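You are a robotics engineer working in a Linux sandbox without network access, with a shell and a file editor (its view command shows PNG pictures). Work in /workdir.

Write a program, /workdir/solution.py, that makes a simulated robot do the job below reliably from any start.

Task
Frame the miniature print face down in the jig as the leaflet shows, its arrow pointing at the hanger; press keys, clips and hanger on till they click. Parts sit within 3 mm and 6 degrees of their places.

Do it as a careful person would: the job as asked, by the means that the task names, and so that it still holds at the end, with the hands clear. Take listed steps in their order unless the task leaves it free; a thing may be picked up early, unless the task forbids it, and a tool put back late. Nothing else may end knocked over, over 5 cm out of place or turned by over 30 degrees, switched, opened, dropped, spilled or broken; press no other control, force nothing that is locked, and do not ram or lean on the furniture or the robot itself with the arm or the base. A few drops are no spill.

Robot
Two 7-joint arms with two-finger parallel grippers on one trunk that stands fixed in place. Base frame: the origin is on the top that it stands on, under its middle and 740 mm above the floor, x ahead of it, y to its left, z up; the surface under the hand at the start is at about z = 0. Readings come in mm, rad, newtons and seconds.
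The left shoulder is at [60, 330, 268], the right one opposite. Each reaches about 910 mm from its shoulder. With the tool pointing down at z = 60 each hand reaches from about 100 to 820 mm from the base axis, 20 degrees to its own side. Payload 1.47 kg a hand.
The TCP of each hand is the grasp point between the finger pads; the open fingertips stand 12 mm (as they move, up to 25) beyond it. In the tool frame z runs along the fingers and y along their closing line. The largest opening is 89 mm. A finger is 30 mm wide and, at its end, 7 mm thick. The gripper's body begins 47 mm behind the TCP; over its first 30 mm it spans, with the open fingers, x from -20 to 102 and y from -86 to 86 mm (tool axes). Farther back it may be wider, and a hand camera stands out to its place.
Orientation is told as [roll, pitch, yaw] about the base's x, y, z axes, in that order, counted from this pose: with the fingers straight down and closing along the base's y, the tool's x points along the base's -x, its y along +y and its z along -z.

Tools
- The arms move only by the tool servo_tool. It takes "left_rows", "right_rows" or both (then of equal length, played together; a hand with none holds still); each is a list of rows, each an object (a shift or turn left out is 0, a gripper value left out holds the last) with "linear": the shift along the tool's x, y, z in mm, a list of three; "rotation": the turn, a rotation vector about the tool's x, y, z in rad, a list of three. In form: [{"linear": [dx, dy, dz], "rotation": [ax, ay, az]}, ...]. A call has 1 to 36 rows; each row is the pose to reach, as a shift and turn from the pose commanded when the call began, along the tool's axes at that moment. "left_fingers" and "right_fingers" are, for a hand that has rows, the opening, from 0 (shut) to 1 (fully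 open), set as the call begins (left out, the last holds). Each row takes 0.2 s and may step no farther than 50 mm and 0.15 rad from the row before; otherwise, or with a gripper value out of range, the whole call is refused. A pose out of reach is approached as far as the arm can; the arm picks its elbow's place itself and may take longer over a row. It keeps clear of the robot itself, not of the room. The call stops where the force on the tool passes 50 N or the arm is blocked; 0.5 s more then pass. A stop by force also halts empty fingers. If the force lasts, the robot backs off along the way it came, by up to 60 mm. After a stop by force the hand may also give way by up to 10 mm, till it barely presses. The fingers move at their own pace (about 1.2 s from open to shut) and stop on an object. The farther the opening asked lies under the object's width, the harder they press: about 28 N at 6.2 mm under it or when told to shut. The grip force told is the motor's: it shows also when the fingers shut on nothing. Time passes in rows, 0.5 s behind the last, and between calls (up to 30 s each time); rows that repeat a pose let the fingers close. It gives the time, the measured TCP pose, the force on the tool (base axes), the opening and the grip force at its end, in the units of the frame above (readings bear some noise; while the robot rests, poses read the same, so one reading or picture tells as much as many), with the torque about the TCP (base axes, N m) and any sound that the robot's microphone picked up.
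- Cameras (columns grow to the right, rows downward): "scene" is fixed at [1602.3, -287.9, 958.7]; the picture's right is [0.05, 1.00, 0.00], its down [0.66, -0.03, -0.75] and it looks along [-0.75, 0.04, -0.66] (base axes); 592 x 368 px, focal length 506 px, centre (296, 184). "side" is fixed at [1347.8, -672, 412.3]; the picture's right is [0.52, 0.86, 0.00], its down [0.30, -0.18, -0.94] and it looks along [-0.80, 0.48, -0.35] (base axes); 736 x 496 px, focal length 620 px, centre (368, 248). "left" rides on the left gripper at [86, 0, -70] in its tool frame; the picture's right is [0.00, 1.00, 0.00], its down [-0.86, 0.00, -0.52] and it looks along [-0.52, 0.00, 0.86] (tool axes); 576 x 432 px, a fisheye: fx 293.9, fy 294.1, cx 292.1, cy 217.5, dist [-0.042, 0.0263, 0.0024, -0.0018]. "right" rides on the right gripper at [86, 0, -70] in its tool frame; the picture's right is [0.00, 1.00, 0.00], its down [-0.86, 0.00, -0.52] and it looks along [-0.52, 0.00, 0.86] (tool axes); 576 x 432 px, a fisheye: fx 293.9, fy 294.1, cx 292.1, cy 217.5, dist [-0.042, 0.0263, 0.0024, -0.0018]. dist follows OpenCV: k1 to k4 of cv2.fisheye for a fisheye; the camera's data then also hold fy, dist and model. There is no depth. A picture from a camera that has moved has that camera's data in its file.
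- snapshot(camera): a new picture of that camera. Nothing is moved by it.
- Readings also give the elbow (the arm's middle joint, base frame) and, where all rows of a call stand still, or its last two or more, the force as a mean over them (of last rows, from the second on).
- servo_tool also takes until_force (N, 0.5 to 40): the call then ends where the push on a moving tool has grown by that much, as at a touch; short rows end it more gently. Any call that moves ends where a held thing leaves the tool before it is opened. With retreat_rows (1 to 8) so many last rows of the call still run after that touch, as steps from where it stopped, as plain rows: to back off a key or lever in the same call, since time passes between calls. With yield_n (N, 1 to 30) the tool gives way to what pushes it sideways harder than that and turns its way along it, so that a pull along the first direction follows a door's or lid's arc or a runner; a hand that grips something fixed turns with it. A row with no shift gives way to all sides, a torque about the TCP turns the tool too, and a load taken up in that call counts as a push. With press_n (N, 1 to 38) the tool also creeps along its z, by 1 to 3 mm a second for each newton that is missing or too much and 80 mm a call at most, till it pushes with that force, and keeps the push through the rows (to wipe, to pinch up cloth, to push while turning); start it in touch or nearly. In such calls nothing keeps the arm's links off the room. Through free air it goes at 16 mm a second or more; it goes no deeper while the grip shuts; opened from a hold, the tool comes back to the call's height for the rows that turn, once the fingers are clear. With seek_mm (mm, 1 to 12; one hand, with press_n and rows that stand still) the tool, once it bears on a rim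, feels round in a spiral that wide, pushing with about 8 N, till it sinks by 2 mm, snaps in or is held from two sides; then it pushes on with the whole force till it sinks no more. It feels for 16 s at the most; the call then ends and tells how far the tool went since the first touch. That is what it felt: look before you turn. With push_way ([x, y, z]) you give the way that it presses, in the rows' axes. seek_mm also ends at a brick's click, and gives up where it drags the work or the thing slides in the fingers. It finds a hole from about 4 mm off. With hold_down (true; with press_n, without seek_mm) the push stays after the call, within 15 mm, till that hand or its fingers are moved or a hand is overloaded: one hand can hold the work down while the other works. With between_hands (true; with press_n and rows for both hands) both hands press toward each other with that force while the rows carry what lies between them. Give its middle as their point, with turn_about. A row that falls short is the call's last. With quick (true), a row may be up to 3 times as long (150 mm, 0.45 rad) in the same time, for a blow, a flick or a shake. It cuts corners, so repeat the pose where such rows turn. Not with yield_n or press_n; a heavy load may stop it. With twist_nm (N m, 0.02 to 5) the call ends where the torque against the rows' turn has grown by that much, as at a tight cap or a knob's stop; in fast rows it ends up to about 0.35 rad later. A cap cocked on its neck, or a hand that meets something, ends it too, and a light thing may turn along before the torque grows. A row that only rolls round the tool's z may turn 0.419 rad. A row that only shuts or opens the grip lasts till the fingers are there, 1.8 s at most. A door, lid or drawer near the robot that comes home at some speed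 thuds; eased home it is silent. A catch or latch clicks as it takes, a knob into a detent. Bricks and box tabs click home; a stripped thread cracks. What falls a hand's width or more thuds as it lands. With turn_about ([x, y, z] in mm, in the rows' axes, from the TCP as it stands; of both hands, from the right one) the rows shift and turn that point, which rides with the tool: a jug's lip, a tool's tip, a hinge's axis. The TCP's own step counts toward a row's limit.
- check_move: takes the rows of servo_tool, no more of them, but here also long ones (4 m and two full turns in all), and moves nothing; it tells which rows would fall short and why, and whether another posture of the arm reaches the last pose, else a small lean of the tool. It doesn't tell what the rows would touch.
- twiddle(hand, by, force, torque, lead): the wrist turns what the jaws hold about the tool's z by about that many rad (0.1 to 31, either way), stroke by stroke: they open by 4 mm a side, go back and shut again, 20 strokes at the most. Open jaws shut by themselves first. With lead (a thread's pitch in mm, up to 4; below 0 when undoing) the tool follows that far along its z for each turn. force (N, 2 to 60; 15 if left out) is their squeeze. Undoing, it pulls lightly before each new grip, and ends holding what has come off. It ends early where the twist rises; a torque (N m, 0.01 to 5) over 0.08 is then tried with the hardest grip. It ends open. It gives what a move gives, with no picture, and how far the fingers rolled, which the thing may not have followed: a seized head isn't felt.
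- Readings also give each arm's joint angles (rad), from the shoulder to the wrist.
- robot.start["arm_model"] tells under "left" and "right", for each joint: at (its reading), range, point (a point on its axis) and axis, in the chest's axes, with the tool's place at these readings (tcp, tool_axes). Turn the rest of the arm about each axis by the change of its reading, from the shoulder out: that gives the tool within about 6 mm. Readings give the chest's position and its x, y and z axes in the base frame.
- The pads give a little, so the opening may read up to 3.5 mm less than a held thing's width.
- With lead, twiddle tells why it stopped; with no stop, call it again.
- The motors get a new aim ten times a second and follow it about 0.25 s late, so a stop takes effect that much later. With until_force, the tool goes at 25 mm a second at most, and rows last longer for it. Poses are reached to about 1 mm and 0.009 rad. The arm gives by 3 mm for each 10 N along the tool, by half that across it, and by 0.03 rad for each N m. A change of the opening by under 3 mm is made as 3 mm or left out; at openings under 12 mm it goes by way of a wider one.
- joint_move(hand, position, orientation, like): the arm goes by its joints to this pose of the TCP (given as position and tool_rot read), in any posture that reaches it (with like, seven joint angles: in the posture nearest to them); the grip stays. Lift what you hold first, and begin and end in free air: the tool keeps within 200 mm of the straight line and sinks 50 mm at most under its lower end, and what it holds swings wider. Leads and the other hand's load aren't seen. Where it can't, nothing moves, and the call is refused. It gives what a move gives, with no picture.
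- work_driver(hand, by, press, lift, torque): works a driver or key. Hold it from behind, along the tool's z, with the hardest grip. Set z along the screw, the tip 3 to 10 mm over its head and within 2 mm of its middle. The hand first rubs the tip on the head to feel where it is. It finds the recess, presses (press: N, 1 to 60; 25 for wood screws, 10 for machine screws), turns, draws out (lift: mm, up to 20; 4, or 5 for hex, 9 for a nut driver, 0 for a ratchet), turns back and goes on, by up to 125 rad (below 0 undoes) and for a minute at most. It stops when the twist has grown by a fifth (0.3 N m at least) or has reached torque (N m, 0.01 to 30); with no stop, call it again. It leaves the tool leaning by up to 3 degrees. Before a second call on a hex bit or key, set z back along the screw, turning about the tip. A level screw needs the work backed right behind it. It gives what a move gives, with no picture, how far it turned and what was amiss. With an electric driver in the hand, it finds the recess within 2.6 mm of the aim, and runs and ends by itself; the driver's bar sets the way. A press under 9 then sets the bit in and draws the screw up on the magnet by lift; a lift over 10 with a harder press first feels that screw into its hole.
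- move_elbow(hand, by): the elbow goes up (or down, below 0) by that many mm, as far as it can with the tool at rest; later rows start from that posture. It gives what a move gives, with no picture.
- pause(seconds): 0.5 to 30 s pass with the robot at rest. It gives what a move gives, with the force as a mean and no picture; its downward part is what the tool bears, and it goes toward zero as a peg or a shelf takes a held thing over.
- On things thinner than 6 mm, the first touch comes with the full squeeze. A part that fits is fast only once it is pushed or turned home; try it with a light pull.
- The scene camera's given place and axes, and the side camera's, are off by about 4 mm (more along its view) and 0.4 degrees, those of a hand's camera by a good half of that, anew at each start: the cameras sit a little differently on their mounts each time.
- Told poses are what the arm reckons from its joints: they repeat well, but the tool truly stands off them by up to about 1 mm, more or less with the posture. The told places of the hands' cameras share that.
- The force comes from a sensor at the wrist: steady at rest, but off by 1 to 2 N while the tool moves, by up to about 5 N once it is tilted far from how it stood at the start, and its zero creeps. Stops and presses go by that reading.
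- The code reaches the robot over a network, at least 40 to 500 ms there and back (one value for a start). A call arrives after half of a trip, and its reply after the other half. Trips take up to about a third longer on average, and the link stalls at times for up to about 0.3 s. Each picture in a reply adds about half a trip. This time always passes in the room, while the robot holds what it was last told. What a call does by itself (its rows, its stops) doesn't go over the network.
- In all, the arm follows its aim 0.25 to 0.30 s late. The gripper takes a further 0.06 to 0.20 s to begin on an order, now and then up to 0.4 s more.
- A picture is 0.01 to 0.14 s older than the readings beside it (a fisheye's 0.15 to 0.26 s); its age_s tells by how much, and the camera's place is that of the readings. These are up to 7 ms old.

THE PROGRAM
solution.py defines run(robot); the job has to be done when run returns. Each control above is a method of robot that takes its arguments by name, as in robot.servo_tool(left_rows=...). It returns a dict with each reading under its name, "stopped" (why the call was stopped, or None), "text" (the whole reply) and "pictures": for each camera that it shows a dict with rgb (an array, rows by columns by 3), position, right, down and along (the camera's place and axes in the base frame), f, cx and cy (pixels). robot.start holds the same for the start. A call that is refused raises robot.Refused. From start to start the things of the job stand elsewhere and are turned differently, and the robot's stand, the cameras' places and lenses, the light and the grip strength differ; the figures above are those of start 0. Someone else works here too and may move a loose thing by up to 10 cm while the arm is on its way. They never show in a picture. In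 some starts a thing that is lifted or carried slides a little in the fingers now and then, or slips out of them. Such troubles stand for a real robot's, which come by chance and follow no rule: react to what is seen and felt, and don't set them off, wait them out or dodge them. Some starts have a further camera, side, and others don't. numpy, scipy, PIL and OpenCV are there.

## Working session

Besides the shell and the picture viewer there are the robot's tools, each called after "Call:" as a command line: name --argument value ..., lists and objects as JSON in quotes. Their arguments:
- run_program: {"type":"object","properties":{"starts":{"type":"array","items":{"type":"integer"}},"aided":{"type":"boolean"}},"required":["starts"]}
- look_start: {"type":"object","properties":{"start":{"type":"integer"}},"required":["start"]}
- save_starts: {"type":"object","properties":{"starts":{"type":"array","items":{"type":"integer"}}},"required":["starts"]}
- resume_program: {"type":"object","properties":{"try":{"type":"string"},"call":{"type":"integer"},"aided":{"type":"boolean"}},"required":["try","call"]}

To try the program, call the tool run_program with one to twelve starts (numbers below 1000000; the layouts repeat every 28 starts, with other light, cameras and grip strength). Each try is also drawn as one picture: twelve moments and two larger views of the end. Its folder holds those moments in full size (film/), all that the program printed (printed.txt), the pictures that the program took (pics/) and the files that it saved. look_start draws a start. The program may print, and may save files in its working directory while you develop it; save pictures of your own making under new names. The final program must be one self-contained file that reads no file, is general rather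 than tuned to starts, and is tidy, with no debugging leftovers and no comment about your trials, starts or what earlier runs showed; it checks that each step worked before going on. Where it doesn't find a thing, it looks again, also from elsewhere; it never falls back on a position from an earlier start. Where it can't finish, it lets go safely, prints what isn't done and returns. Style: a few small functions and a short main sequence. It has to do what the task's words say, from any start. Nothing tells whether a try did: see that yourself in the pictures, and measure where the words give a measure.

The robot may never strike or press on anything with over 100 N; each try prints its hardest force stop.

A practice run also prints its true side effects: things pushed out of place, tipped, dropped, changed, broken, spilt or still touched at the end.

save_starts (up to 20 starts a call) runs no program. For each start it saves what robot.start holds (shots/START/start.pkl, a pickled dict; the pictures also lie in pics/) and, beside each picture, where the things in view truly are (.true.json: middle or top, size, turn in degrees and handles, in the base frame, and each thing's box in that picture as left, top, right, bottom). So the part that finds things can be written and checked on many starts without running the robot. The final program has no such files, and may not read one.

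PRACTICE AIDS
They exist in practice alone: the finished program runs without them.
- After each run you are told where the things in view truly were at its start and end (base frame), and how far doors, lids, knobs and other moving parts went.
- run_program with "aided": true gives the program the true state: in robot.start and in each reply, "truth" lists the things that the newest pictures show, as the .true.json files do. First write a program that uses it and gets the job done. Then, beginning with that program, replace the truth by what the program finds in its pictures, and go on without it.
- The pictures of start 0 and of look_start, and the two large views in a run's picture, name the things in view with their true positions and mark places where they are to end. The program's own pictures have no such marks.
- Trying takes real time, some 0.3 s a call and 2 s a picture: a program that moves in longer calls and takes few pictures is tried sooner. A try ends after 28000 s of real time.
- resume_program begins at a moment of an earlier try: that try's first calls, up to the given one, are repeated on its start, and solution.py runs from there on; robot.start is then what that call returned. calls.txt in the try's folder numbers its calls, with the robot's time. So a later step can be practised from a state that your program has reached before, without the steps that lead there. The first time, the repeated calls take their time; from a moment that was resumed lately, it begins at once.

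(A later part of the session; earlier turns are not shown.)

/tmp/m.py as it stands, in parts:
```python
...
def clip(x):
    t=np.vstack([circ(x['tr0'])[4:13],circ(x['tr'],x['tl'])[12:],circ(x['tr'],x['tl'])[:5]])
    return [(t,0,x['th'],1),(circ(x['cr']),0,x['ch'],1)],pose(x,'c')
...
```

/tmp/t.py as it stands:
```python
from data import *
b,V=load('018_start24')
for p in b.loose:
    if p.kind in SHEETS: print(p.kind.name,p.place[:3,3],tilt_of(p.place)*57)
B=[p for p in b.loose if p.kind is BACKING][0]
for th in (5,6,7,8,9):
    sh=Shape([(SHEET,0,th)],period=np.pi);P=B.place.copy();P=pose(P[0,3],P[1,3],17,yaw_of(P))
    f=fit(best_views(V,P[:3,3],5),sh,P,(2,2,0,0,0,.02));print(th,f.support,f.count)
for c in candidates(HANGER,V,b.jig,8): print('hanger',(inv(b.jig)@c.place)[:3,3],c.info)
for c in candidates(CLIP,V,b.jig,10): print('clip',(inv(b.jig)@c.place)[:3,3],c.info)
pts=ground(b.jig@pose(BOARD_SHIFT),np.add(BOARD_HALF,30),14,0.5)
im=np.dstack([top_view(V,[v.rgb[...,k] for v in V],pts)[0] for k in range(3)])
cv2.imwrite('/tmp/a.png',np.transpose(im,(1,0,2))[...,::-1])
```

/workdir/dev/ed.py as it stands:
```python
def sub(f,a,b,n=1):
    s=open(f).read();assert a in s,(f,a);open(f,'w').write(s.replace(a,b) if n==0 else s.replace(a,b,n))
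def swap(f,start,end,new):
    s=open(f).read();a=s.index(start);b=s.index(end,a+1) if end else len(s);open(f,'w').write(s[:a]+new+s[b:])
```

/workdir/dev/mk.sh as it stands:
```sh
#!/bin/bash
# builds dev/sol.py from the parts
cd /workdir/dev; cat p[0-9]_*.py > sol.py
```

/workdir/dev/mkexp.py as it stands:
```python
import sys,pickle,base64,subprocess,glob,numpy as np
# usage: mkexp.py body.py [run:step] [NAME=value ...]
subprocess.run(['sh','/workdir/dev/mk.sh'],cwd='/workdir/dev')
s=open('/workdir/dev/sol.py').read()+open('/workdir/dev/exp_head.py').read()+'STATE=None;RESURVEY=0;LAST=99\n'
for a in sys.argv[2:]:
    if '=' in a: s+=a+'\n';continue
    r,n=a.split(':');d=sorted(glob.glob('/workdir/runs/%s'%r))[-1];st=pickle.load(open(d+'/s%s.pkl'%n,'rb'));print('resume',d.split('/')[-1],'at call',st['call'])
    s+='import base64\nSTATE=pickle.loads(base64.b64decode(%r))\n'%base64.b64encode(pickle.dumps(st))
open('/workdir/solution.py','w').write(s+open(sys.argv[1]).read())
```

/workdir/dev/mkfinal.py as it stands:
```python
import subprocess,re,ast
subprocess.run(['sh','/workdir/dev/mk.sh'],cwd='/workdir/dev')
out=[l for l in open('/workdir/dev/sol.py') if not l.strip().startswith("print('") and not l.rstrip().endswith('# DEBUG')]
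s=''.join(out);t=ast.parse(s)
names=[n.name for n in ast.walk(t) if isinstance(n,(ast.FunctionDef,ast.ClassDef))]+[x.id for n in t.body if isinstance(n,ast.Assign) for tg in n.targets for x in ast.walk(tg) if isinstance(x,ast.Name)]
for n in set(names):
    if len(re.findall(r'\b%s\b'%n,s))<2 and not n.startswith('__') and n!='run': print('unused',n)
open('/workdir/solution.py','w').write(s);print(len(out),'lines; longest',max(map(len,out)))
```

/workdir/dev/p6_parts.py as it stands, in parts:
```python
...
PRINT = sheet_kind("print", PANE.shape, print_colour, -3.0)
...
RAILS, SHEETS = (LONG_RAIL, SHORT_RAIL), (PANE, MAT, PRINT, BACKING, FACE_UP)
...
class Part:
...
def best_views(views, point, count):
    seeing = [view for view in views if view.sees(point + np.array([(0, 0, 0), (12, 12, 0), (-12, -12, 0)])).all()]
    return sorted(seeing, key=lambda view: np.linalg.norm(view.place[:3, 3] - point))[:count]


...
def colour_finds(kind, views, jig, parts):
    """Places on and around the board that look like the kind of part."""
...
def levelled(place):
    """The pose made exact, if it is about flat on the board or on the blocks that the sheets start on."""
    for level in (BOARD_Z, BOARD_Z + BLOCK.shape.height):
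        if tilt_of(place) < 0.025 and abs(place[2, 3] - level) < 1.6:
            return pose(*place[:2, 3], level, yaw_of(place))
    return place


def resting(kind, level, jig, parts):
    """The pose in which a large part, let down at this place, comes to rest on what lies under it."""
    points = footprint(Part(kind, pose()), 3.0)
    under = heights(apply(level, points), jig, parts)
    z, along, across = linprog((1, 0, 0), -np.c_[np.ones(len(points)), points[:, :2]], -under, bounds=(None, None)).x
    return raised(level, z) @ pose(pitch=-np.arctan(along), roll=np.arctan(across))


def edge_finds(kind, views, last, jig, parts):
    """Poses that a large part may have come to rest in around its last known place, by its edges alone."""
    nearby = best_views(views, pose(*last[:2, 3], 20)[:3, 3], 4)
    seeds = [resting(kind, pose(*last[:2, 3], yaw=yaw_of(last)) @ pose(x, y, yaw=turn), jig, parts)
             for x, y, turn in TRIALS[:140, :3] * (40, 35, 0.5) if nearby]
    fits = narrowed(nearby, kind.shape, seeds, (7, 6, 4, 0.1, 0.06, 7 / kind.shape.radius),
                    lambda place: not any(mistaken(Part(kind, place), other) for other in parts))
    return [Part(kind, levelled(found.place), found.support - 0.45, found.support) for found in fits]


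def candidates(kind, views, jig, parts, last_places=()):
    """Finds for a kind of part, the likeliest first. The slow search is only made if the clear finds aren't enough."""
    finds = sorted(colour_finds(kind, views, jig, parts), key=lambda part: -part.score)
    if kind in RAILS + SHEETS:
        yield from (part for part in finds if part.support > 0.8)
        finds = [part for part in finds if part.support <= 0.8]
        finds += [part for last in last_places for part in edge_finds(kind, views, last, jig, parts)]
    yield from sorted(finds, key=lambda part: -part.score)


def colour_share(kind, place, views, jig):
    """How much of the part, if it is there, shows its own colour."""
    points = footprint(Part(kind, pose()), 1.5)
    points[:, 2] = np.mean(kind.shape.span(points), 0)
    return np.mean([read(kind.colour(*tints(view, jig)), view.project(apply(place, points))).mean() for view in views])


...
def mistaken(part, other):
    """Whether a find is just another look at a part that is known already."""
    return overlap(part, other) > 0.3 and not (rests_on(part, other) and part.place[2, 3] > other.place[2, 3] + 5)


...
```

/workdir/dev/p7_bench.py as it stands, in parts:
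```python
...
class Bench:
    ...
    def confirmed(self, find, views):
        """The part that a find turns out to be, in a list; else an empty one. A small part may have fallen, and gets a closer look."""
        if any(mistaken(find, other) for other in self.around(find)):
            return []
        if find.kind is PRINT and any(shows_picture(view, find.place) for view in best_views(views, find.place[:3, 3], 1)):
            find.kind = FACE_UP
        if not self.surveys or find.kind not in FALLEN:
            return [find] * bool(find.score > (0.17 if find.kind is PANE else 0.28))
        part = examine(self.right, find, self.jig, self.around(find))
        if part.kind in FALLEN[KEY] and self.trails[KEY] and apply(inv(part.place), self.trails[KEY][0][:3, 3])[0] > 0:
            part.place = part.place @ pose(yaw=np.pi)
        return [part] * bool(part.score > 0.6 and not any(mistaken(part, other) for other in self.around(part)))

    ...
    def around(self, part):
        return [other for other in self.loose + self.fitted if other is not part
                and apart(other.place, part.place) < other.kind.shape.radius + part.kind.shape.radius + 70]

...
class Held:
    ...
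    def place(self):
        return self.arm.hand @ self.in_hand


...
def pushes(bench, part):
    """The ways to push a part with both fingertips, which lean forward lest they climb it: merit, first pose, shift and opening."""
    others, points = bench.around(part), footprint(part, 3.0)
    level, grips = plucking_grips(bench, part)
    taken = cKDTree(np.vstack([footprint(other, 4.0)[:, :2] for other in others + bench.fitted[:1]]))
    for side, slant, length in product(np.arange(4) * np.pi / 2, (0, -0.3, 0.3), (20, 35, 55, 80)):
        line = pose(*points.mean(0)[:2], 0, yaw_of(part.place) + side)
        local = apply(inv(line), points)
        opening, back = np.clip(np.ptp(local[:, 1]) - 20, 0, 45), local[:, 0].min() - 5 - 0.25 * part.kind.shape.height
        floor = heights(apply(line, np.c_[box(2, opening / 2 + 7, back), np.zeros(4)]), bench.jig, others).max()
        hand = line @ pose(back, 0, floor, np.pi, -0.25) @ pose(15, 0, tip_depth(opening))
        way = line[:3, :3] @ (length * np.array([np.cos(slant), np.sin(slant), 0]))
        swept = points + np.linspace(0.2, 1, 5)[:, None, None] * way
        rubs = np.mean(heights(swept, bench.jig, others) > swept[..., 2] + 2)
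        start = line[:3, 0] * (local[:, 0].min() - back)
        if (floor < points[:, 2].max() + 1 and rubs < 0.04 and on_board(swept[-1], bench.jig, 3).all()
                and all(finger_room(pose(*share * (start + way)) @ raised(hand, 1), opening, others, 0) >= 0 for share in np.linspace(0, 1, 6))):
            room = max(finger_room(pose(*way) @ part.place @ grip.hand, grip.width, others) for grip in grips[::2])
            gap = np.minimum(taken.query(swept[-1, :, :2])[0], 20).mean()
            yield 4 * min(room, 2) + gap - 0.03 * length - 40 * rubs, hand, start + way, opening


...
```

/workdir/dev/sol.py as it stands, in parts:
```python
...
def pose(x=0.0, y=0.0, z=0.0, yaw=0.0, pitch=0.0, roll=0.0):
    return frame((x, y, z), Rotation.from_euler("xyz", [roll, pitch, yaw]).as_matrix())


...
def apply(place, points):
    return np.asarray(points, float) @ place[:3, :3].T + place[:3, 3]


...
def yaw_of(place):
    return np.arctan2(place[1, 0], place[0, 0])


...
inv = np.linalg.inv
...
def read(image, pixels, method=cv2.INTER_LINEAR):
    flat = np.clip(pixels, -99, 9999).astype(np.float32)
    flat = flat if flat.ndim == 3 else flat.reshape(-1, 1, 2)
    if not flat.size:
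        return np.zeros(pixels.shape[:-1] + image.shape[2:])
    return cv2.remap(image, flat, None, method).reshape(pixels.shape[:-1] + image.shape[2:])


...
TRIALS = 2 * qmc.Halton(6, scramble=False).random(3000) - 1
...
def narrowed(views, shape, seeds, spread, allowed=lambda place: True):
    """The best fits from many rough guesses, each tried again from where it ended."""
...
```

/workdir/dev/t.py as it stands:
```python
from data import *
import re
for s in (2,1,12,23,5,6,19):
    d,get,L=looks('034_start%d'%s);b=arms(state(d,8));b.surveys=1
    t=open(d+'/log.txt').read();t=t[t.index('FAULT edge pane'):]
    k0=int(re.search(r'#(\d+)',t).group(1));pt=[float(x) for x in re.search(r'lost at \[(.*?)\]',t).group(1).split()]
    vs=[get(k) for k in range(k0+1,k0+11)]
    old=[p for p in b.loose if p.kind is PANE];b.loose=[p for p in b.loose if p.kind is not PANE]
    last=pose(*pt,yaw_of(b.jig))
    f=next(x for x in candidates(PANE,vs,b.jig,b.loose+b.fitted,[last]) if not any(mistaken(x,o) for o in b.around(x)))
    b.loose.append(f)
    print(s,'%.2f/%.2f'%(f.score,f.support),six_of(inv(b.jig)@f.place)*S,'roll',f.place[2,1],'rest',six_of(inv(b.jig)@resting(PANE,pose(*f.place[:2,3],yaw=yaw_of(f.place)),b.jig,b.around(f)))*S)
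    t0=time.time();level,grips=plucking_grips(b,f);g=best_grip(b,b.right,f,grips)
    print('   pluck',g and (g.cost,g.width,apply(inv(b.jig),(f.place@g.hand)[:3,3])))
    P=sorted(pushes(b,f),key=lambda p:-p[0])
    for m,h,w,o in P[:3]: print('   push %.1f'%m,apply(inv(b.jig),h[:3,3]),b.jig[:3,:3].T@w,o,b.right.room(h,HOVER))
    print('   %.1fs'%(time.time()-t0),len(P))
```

View /tmp/a.png

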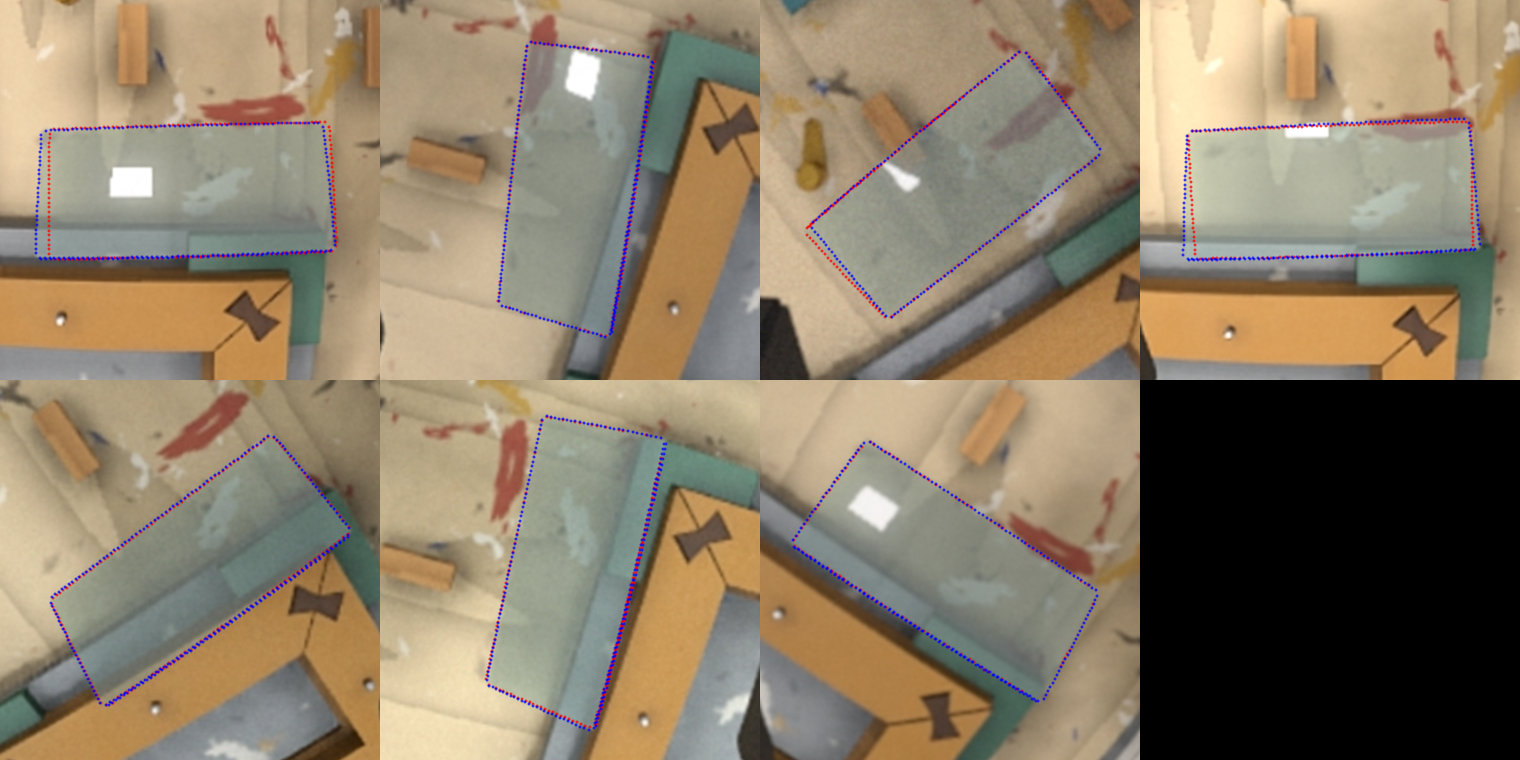

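```bash
cd /workdir/dev; cat > t2.py <<'EOF'
from ed import *
f='p6_parts.py'
swap(f,'def edge_finds(','def candidates(','''def resting_fits(kind, views, around, shifts, jig, parts):
    """Fits of a large part that start from where it would come to rest, at these shifts and turns from a place."""
    nearby = best_views(views, pose(*around[:2, 3], 20)[:3, 3], 4)
    seeds = [resting(kind, pose(*around[:2, 3], yaw=yaw_of(around)) @ pose(x, y, yaw=turn), jig, parts) for x, y, turn in shifts if nearby]
    return narrowed(nearby, kind.shape, seeds, (7, 6, 4, 0.1, 0.06, 7 / kind.shape.radius),
                    lambda place: not any(mistaken(Part(kind, place), other) for other in parts))


''')
swap(f,'def candidates(','def colour_share(','''def candidates(kind, views, jig, parts, last_places=()):
    """Finds for a kind of part, the likeliest first. If the clear ones aren't enough, edges are sought around its last places."""
    finds = sorted(colour_finds(kind, views, jig, parts), key=lambda part: -part.score)
    if kind in RAILS + SHEETS:
        yield from (part for part in finds if part.support > 0.8)
        finds = [part for part in finds if part.support <= 0.8]
        finds += [Part(kind, levelled(found.place), found.support - 0.45, found.support) for last in last_places
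                  for found in resting_fits(kind, views, last, TRIALS[:140, :3] * (40, 35, 0.5), jig, parts)]
    yield from sorted(finds, key=lambda part: -part.score)


''')
f='p7_bench.py'
sub(f,'''        if find.kind is PRINT and any(''','''        if self.surveys and find.kind in RAILS + SHEETS and find.support < 0.8:
            fits = resting_fits(find.kind, views, find.place, TRIALS[:9, :3] * (2, 6, 0), self.jig, self.around(find))
            find.place = levelled(max(fits + [find], key=lambda found: found.support).place)
        if find.kind is PRINT and any(''')
sub(f,'''    for side, slant, length in product(np.arange(4) * np.pi / 2, (0, -0.3, 0.3), (20, 35, 55, 80)):
        line = pose(*points.mean(0)[:2], 0, yaw_of(part.place) + side)
        local = apply(inv(line), points)
        opening, back = np.clip(np.ptp(local[:, 1]) - 20, 0, 45), local[:, 0].min() - 5 - 0.25 * part.kind.shape.height
''','''    for side, aside, slant, length in product(np.arange(4) * np.pi / 2, (0, 5, -5), (0, -0.3, 0.3), (20, 35, 55, 80)):
        line = pose(*points.mean(0)[:2], 0, yaw_of(part.place) + side) @ pose(y=aside)
        local = apply(inv(line), points)
        opening = np.clip(np.ptp(local[:, 1]) - 20 - 4 * abs(aside), 0, 45)
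        back = local[:, 0].min() - 5 - 0.25 * part.kind.shape.height
''')
sub(f,"yield 4 * min(room, 2) + gap - 0.03 * length - 40 * rubs,","yield 4 * min(room, 2) + gap - 0.03 * length - 0.3 * abs(aside) - 40 * rubs,")
EOF
python3 t2.py; sh mk.sh; python3 - <<'EOF'
s=open('/workdir/dev/t.py').read()
s=s.replace("    b.loose.append(f)\n","    f=b.confirmed(f,vs)[0];b.loose.append(f)\n").replace("P[:3]","P[:2]")
open('/workdir/dev/t.py','w').write(s)
EOF
python3 t.py
```

```text
2 0.37/0.64 [-48.23 -90.57  12.57  27.72   0.38   1.36] roll 0.46510355361906025 rest [-48.23 -90.57  13.2   26.05   0.32   1.37]
   pluck None
   push 22.2 [ 22.54 -88.85  42.17] [-40.49  -0.98  -0.  ] 27.80383592092221 25.0
   push 21.6 [-118.9   -97.29   28.12] [ 82.48 -21.64   0.  ] 7.803835920922211 25.0
   2.7s 22
1 0.40/0.67 [-29.53 -95.51  10.89  23.42   1.05   8.09] roll 0.3973244365212271 rest [-29.53 -95.51  11.    22.13   1.56   7.97]
   pluck None
   push 24.5 [ -99.74 -105.47   28.14] [ 84.44 -11.9    0.  ] 29.554103862768102 25.0
   push 23.0 [-100.43 -100.52   28.17] [ 84.44 -11.9    0.  ] 9.554103862768102 25.0
   2.3s 19
12 0.48/0.64 [ -32.21 -116.72    5.04  -10.07   -0.49    3.89] roll -0.17503509074859064 rest [ -32.21 -116.72   -0.      0.      0.      3.91]
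   pluck (np.float64(6.0), np.float64(54.50098630757192), array([ -32.35, -116.56,   26.  ]))
   push 27.3 [  38.51 -111.89   27.86] [-25.44  -1.74   0.  ] 33.16635284528502 25.0
   push 27.2 [  38.51 -111.89   27.86] [-24.15  -7.57   0.  ] 33.16635284528502 25.0
   7.2s 66
23 0.42/0.63 [-39.02 -96.31  11.53  24.46   0.44   2.34] roll 0.4141067159415811 rest [-39.02 -96.31  11.65  23.33   0.48   2.33]
   pluck None
   push 26.2 [ 31.72 -93.39  42.14] [-57.32 -18.63   0.  ] 29.152323141401098 25.0
   push 24.7 [ 31.93 -98.38  28.16] [-57.32 -18.63   0.  ] 9.152323141401098 25.0
   3.6s 34
5 0.29/0.74 [-40.46 -78.24  16.    37.58   0.48   2.67] roll 0.60983391324669 rest [-40.46 -78.24  18.97  33.1   -0.59   2.97]
   pluck None
   push 26.9 [-42.1  -42.76  58.87] [  1.87 -40.46  -0.  ] 45.0 25.0
   push 26.9 [-42.1  -42.76  58.87] [ -8.54 -39.37  -0.  ] 45.0 25.0
   6.3s 62
6 0.34/0.79 [-45.78 -86.15  12.38  29.3    0.06   3.44] roll 0.48912376224142695 rest [-45.78 -86.15  16.    30.64   0.88   3.23]
   pluck None
   push 11.5 [ 25.37 -87.05  28.11] [-40.43  -2.33   0.  ] 7.098137988668213 25.0
   push 11.5 [ 24.8  -77.07  42.11] [-40.43  -2.33   0.  ] 7.098137988668213 25.0
   1.5s 14
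19 0.22/0.67 [-46.74 -90.96  11.52  26.71   0.22   0.89] roll 0.44951300332735356 rest [-46.74 -90.96  13.2   26.05   0.21   0.89]
   pluck None
   push 23.1 [-117.45  -97.08   28.13] [ 82.29 -22.34  -0.  ] 8.236784514644796 25.0
   push 14.2 [ 24.04 -89.83  42.16] [-40.49  -0.64   0.  ] 28.236784514644796 25.0
   2.5s 22
```

```bash
cd /workdir/dev; cat > t2.py <<'EOF'
from ed import *
f='p7_bench.py'
sub(f,'''        way = line[:3, :3] @ (length''','''        edge = min(local[np.hypot(local[:, 0] - back, local[:, 1] - y).argmin(), 2] for y in (opening / 2, -opening / 2))
        way = line[:3, :3] @ (length''')
sub(f,"if (floor < points[:, 2].max() + 1 and","if (floor < edge + 2.5 and")
EOF
python3 t2.py; sh mk.sh; python3 t.py | grep -v '^[0-9]' | cut -c1-100; python3 mkexp.py e_steps.py; cat sm.py
```

```text
   pluck None
   push 21.6 [-118.9   -97.29   28.12] [ 82.48 -21.64   0.  ] 7.803835920922211 25.0
   push 20.7 [ 22.68 -93.84  28.12] [-40.49  -0.98  -0.  ] 7.803835920922211 25.0
   2.3s 18
   pluck None
   push 24.5 [ -99.74 -105.47   28.14] [ 84.44 -11.9    0.  ] 29.554103862768102 25.0
   push 23.0 [-100.43 -100.52   28.17] [ 84.44 -11.9    0.  ] 9.554103862768102 25.0
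   2.2s 19
   pluck (np.float64(6.0), np.float64(54.50098630757192), array([ -32.35, -116.56,   26.  ]))
   push 27.3 [  38.51 -111.89   27.86] [-25.44  -1.74   0.  ] 33.16635284528502 25.0
   push 27.2 [  38.51 -111.89   27.86] [-24.15  -7.57   0.  ] 33.16635284528502 25.0
   7.4s 66
   pluck None
   push 24.7 [ 31.93 -98.38  28.16] [-57.32 -18.63   0.  ] 9.152323141401098 25.0
   push 24.7 [ 31.51 -88.39  28.16] [-57.32 -18.63   0.  ] 9.152323141401098 25.0
   3.1s 27
   pluck None
   push 26.9 [-42.1  -42.76  58.87] [  1.87 -40.46  -0.  ] 45.0 25.0
   push 26.9 [-42.1  -42.76  58.87] [ -8.54 -39.37  -0.  ] 45.0 25.0
   4.5s 36
   pluck None
   push 11.5 [ 25.37 -87.05  28.11] [-40.43  -2.33   0.  ] 7.098137988668213 25.0
   push 11.5 [ 24.8  -77.07  42.11] [-40.43  -2.33   0.  ] 7.098137988668213 25.0
   1.7s 14
   pluck None
   push 23.1 [-117.45  -97.08   28.13] [ 82.29 -22.34  -0.  ] 8.236784514644796 25.0
   push 12.7 [ 24.13 -94.83  28.13] [-40.49  -0.64   0.  ] 8.236784514644796 25.0
   2.2s 18
import sys,glob,re
# usage: sm.py RUN  - one line per start
for d in sorted(glob.glob('/workdir/runs/%s*'%sys.argv[1]),key=lambda d:int(d.split('start')[1])):
    L=open(d+'/log.txt').read().split('\n');o=[]
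    for l in L:
        if l.startswith('STEP'): st=l.split()[1]
        if l.startswith('FAULT'): o.append('[%s %s]'%(st,l.split()[1]))
        elif l.startswith('TROUBLE') and 'dropped' not in l: o.append(re.sub(r' \d+$','',l[8:]).replace('the ','').replace(' is not in fingers',':OUT').replace(' is not where it was',':MOVED'))
        elif l.startswith('   !!') and 'snap' not in l and 'left the tool' not in l: o.append(l.strip()[3:70])
        elif l.startswith(('  tipped','  wipe','  pluck','  lost over','  nudge','  refused')): o.append(l.split()[0])
    r=[]
    for x in o:
        if r and r[-1][0]==x: r[-1][1]+=1
        else: r.append([x,1])
    print(d.split('start')[1],[l for l in L if l.startswith('DONE')],'lifts',sum(l.startswith('  grip') for l in L),'surveys',sum(l.startswith('survey') for l in L),'|','; '.join(x+('*%d'%n if n>1 else '') for x,n in r))
```

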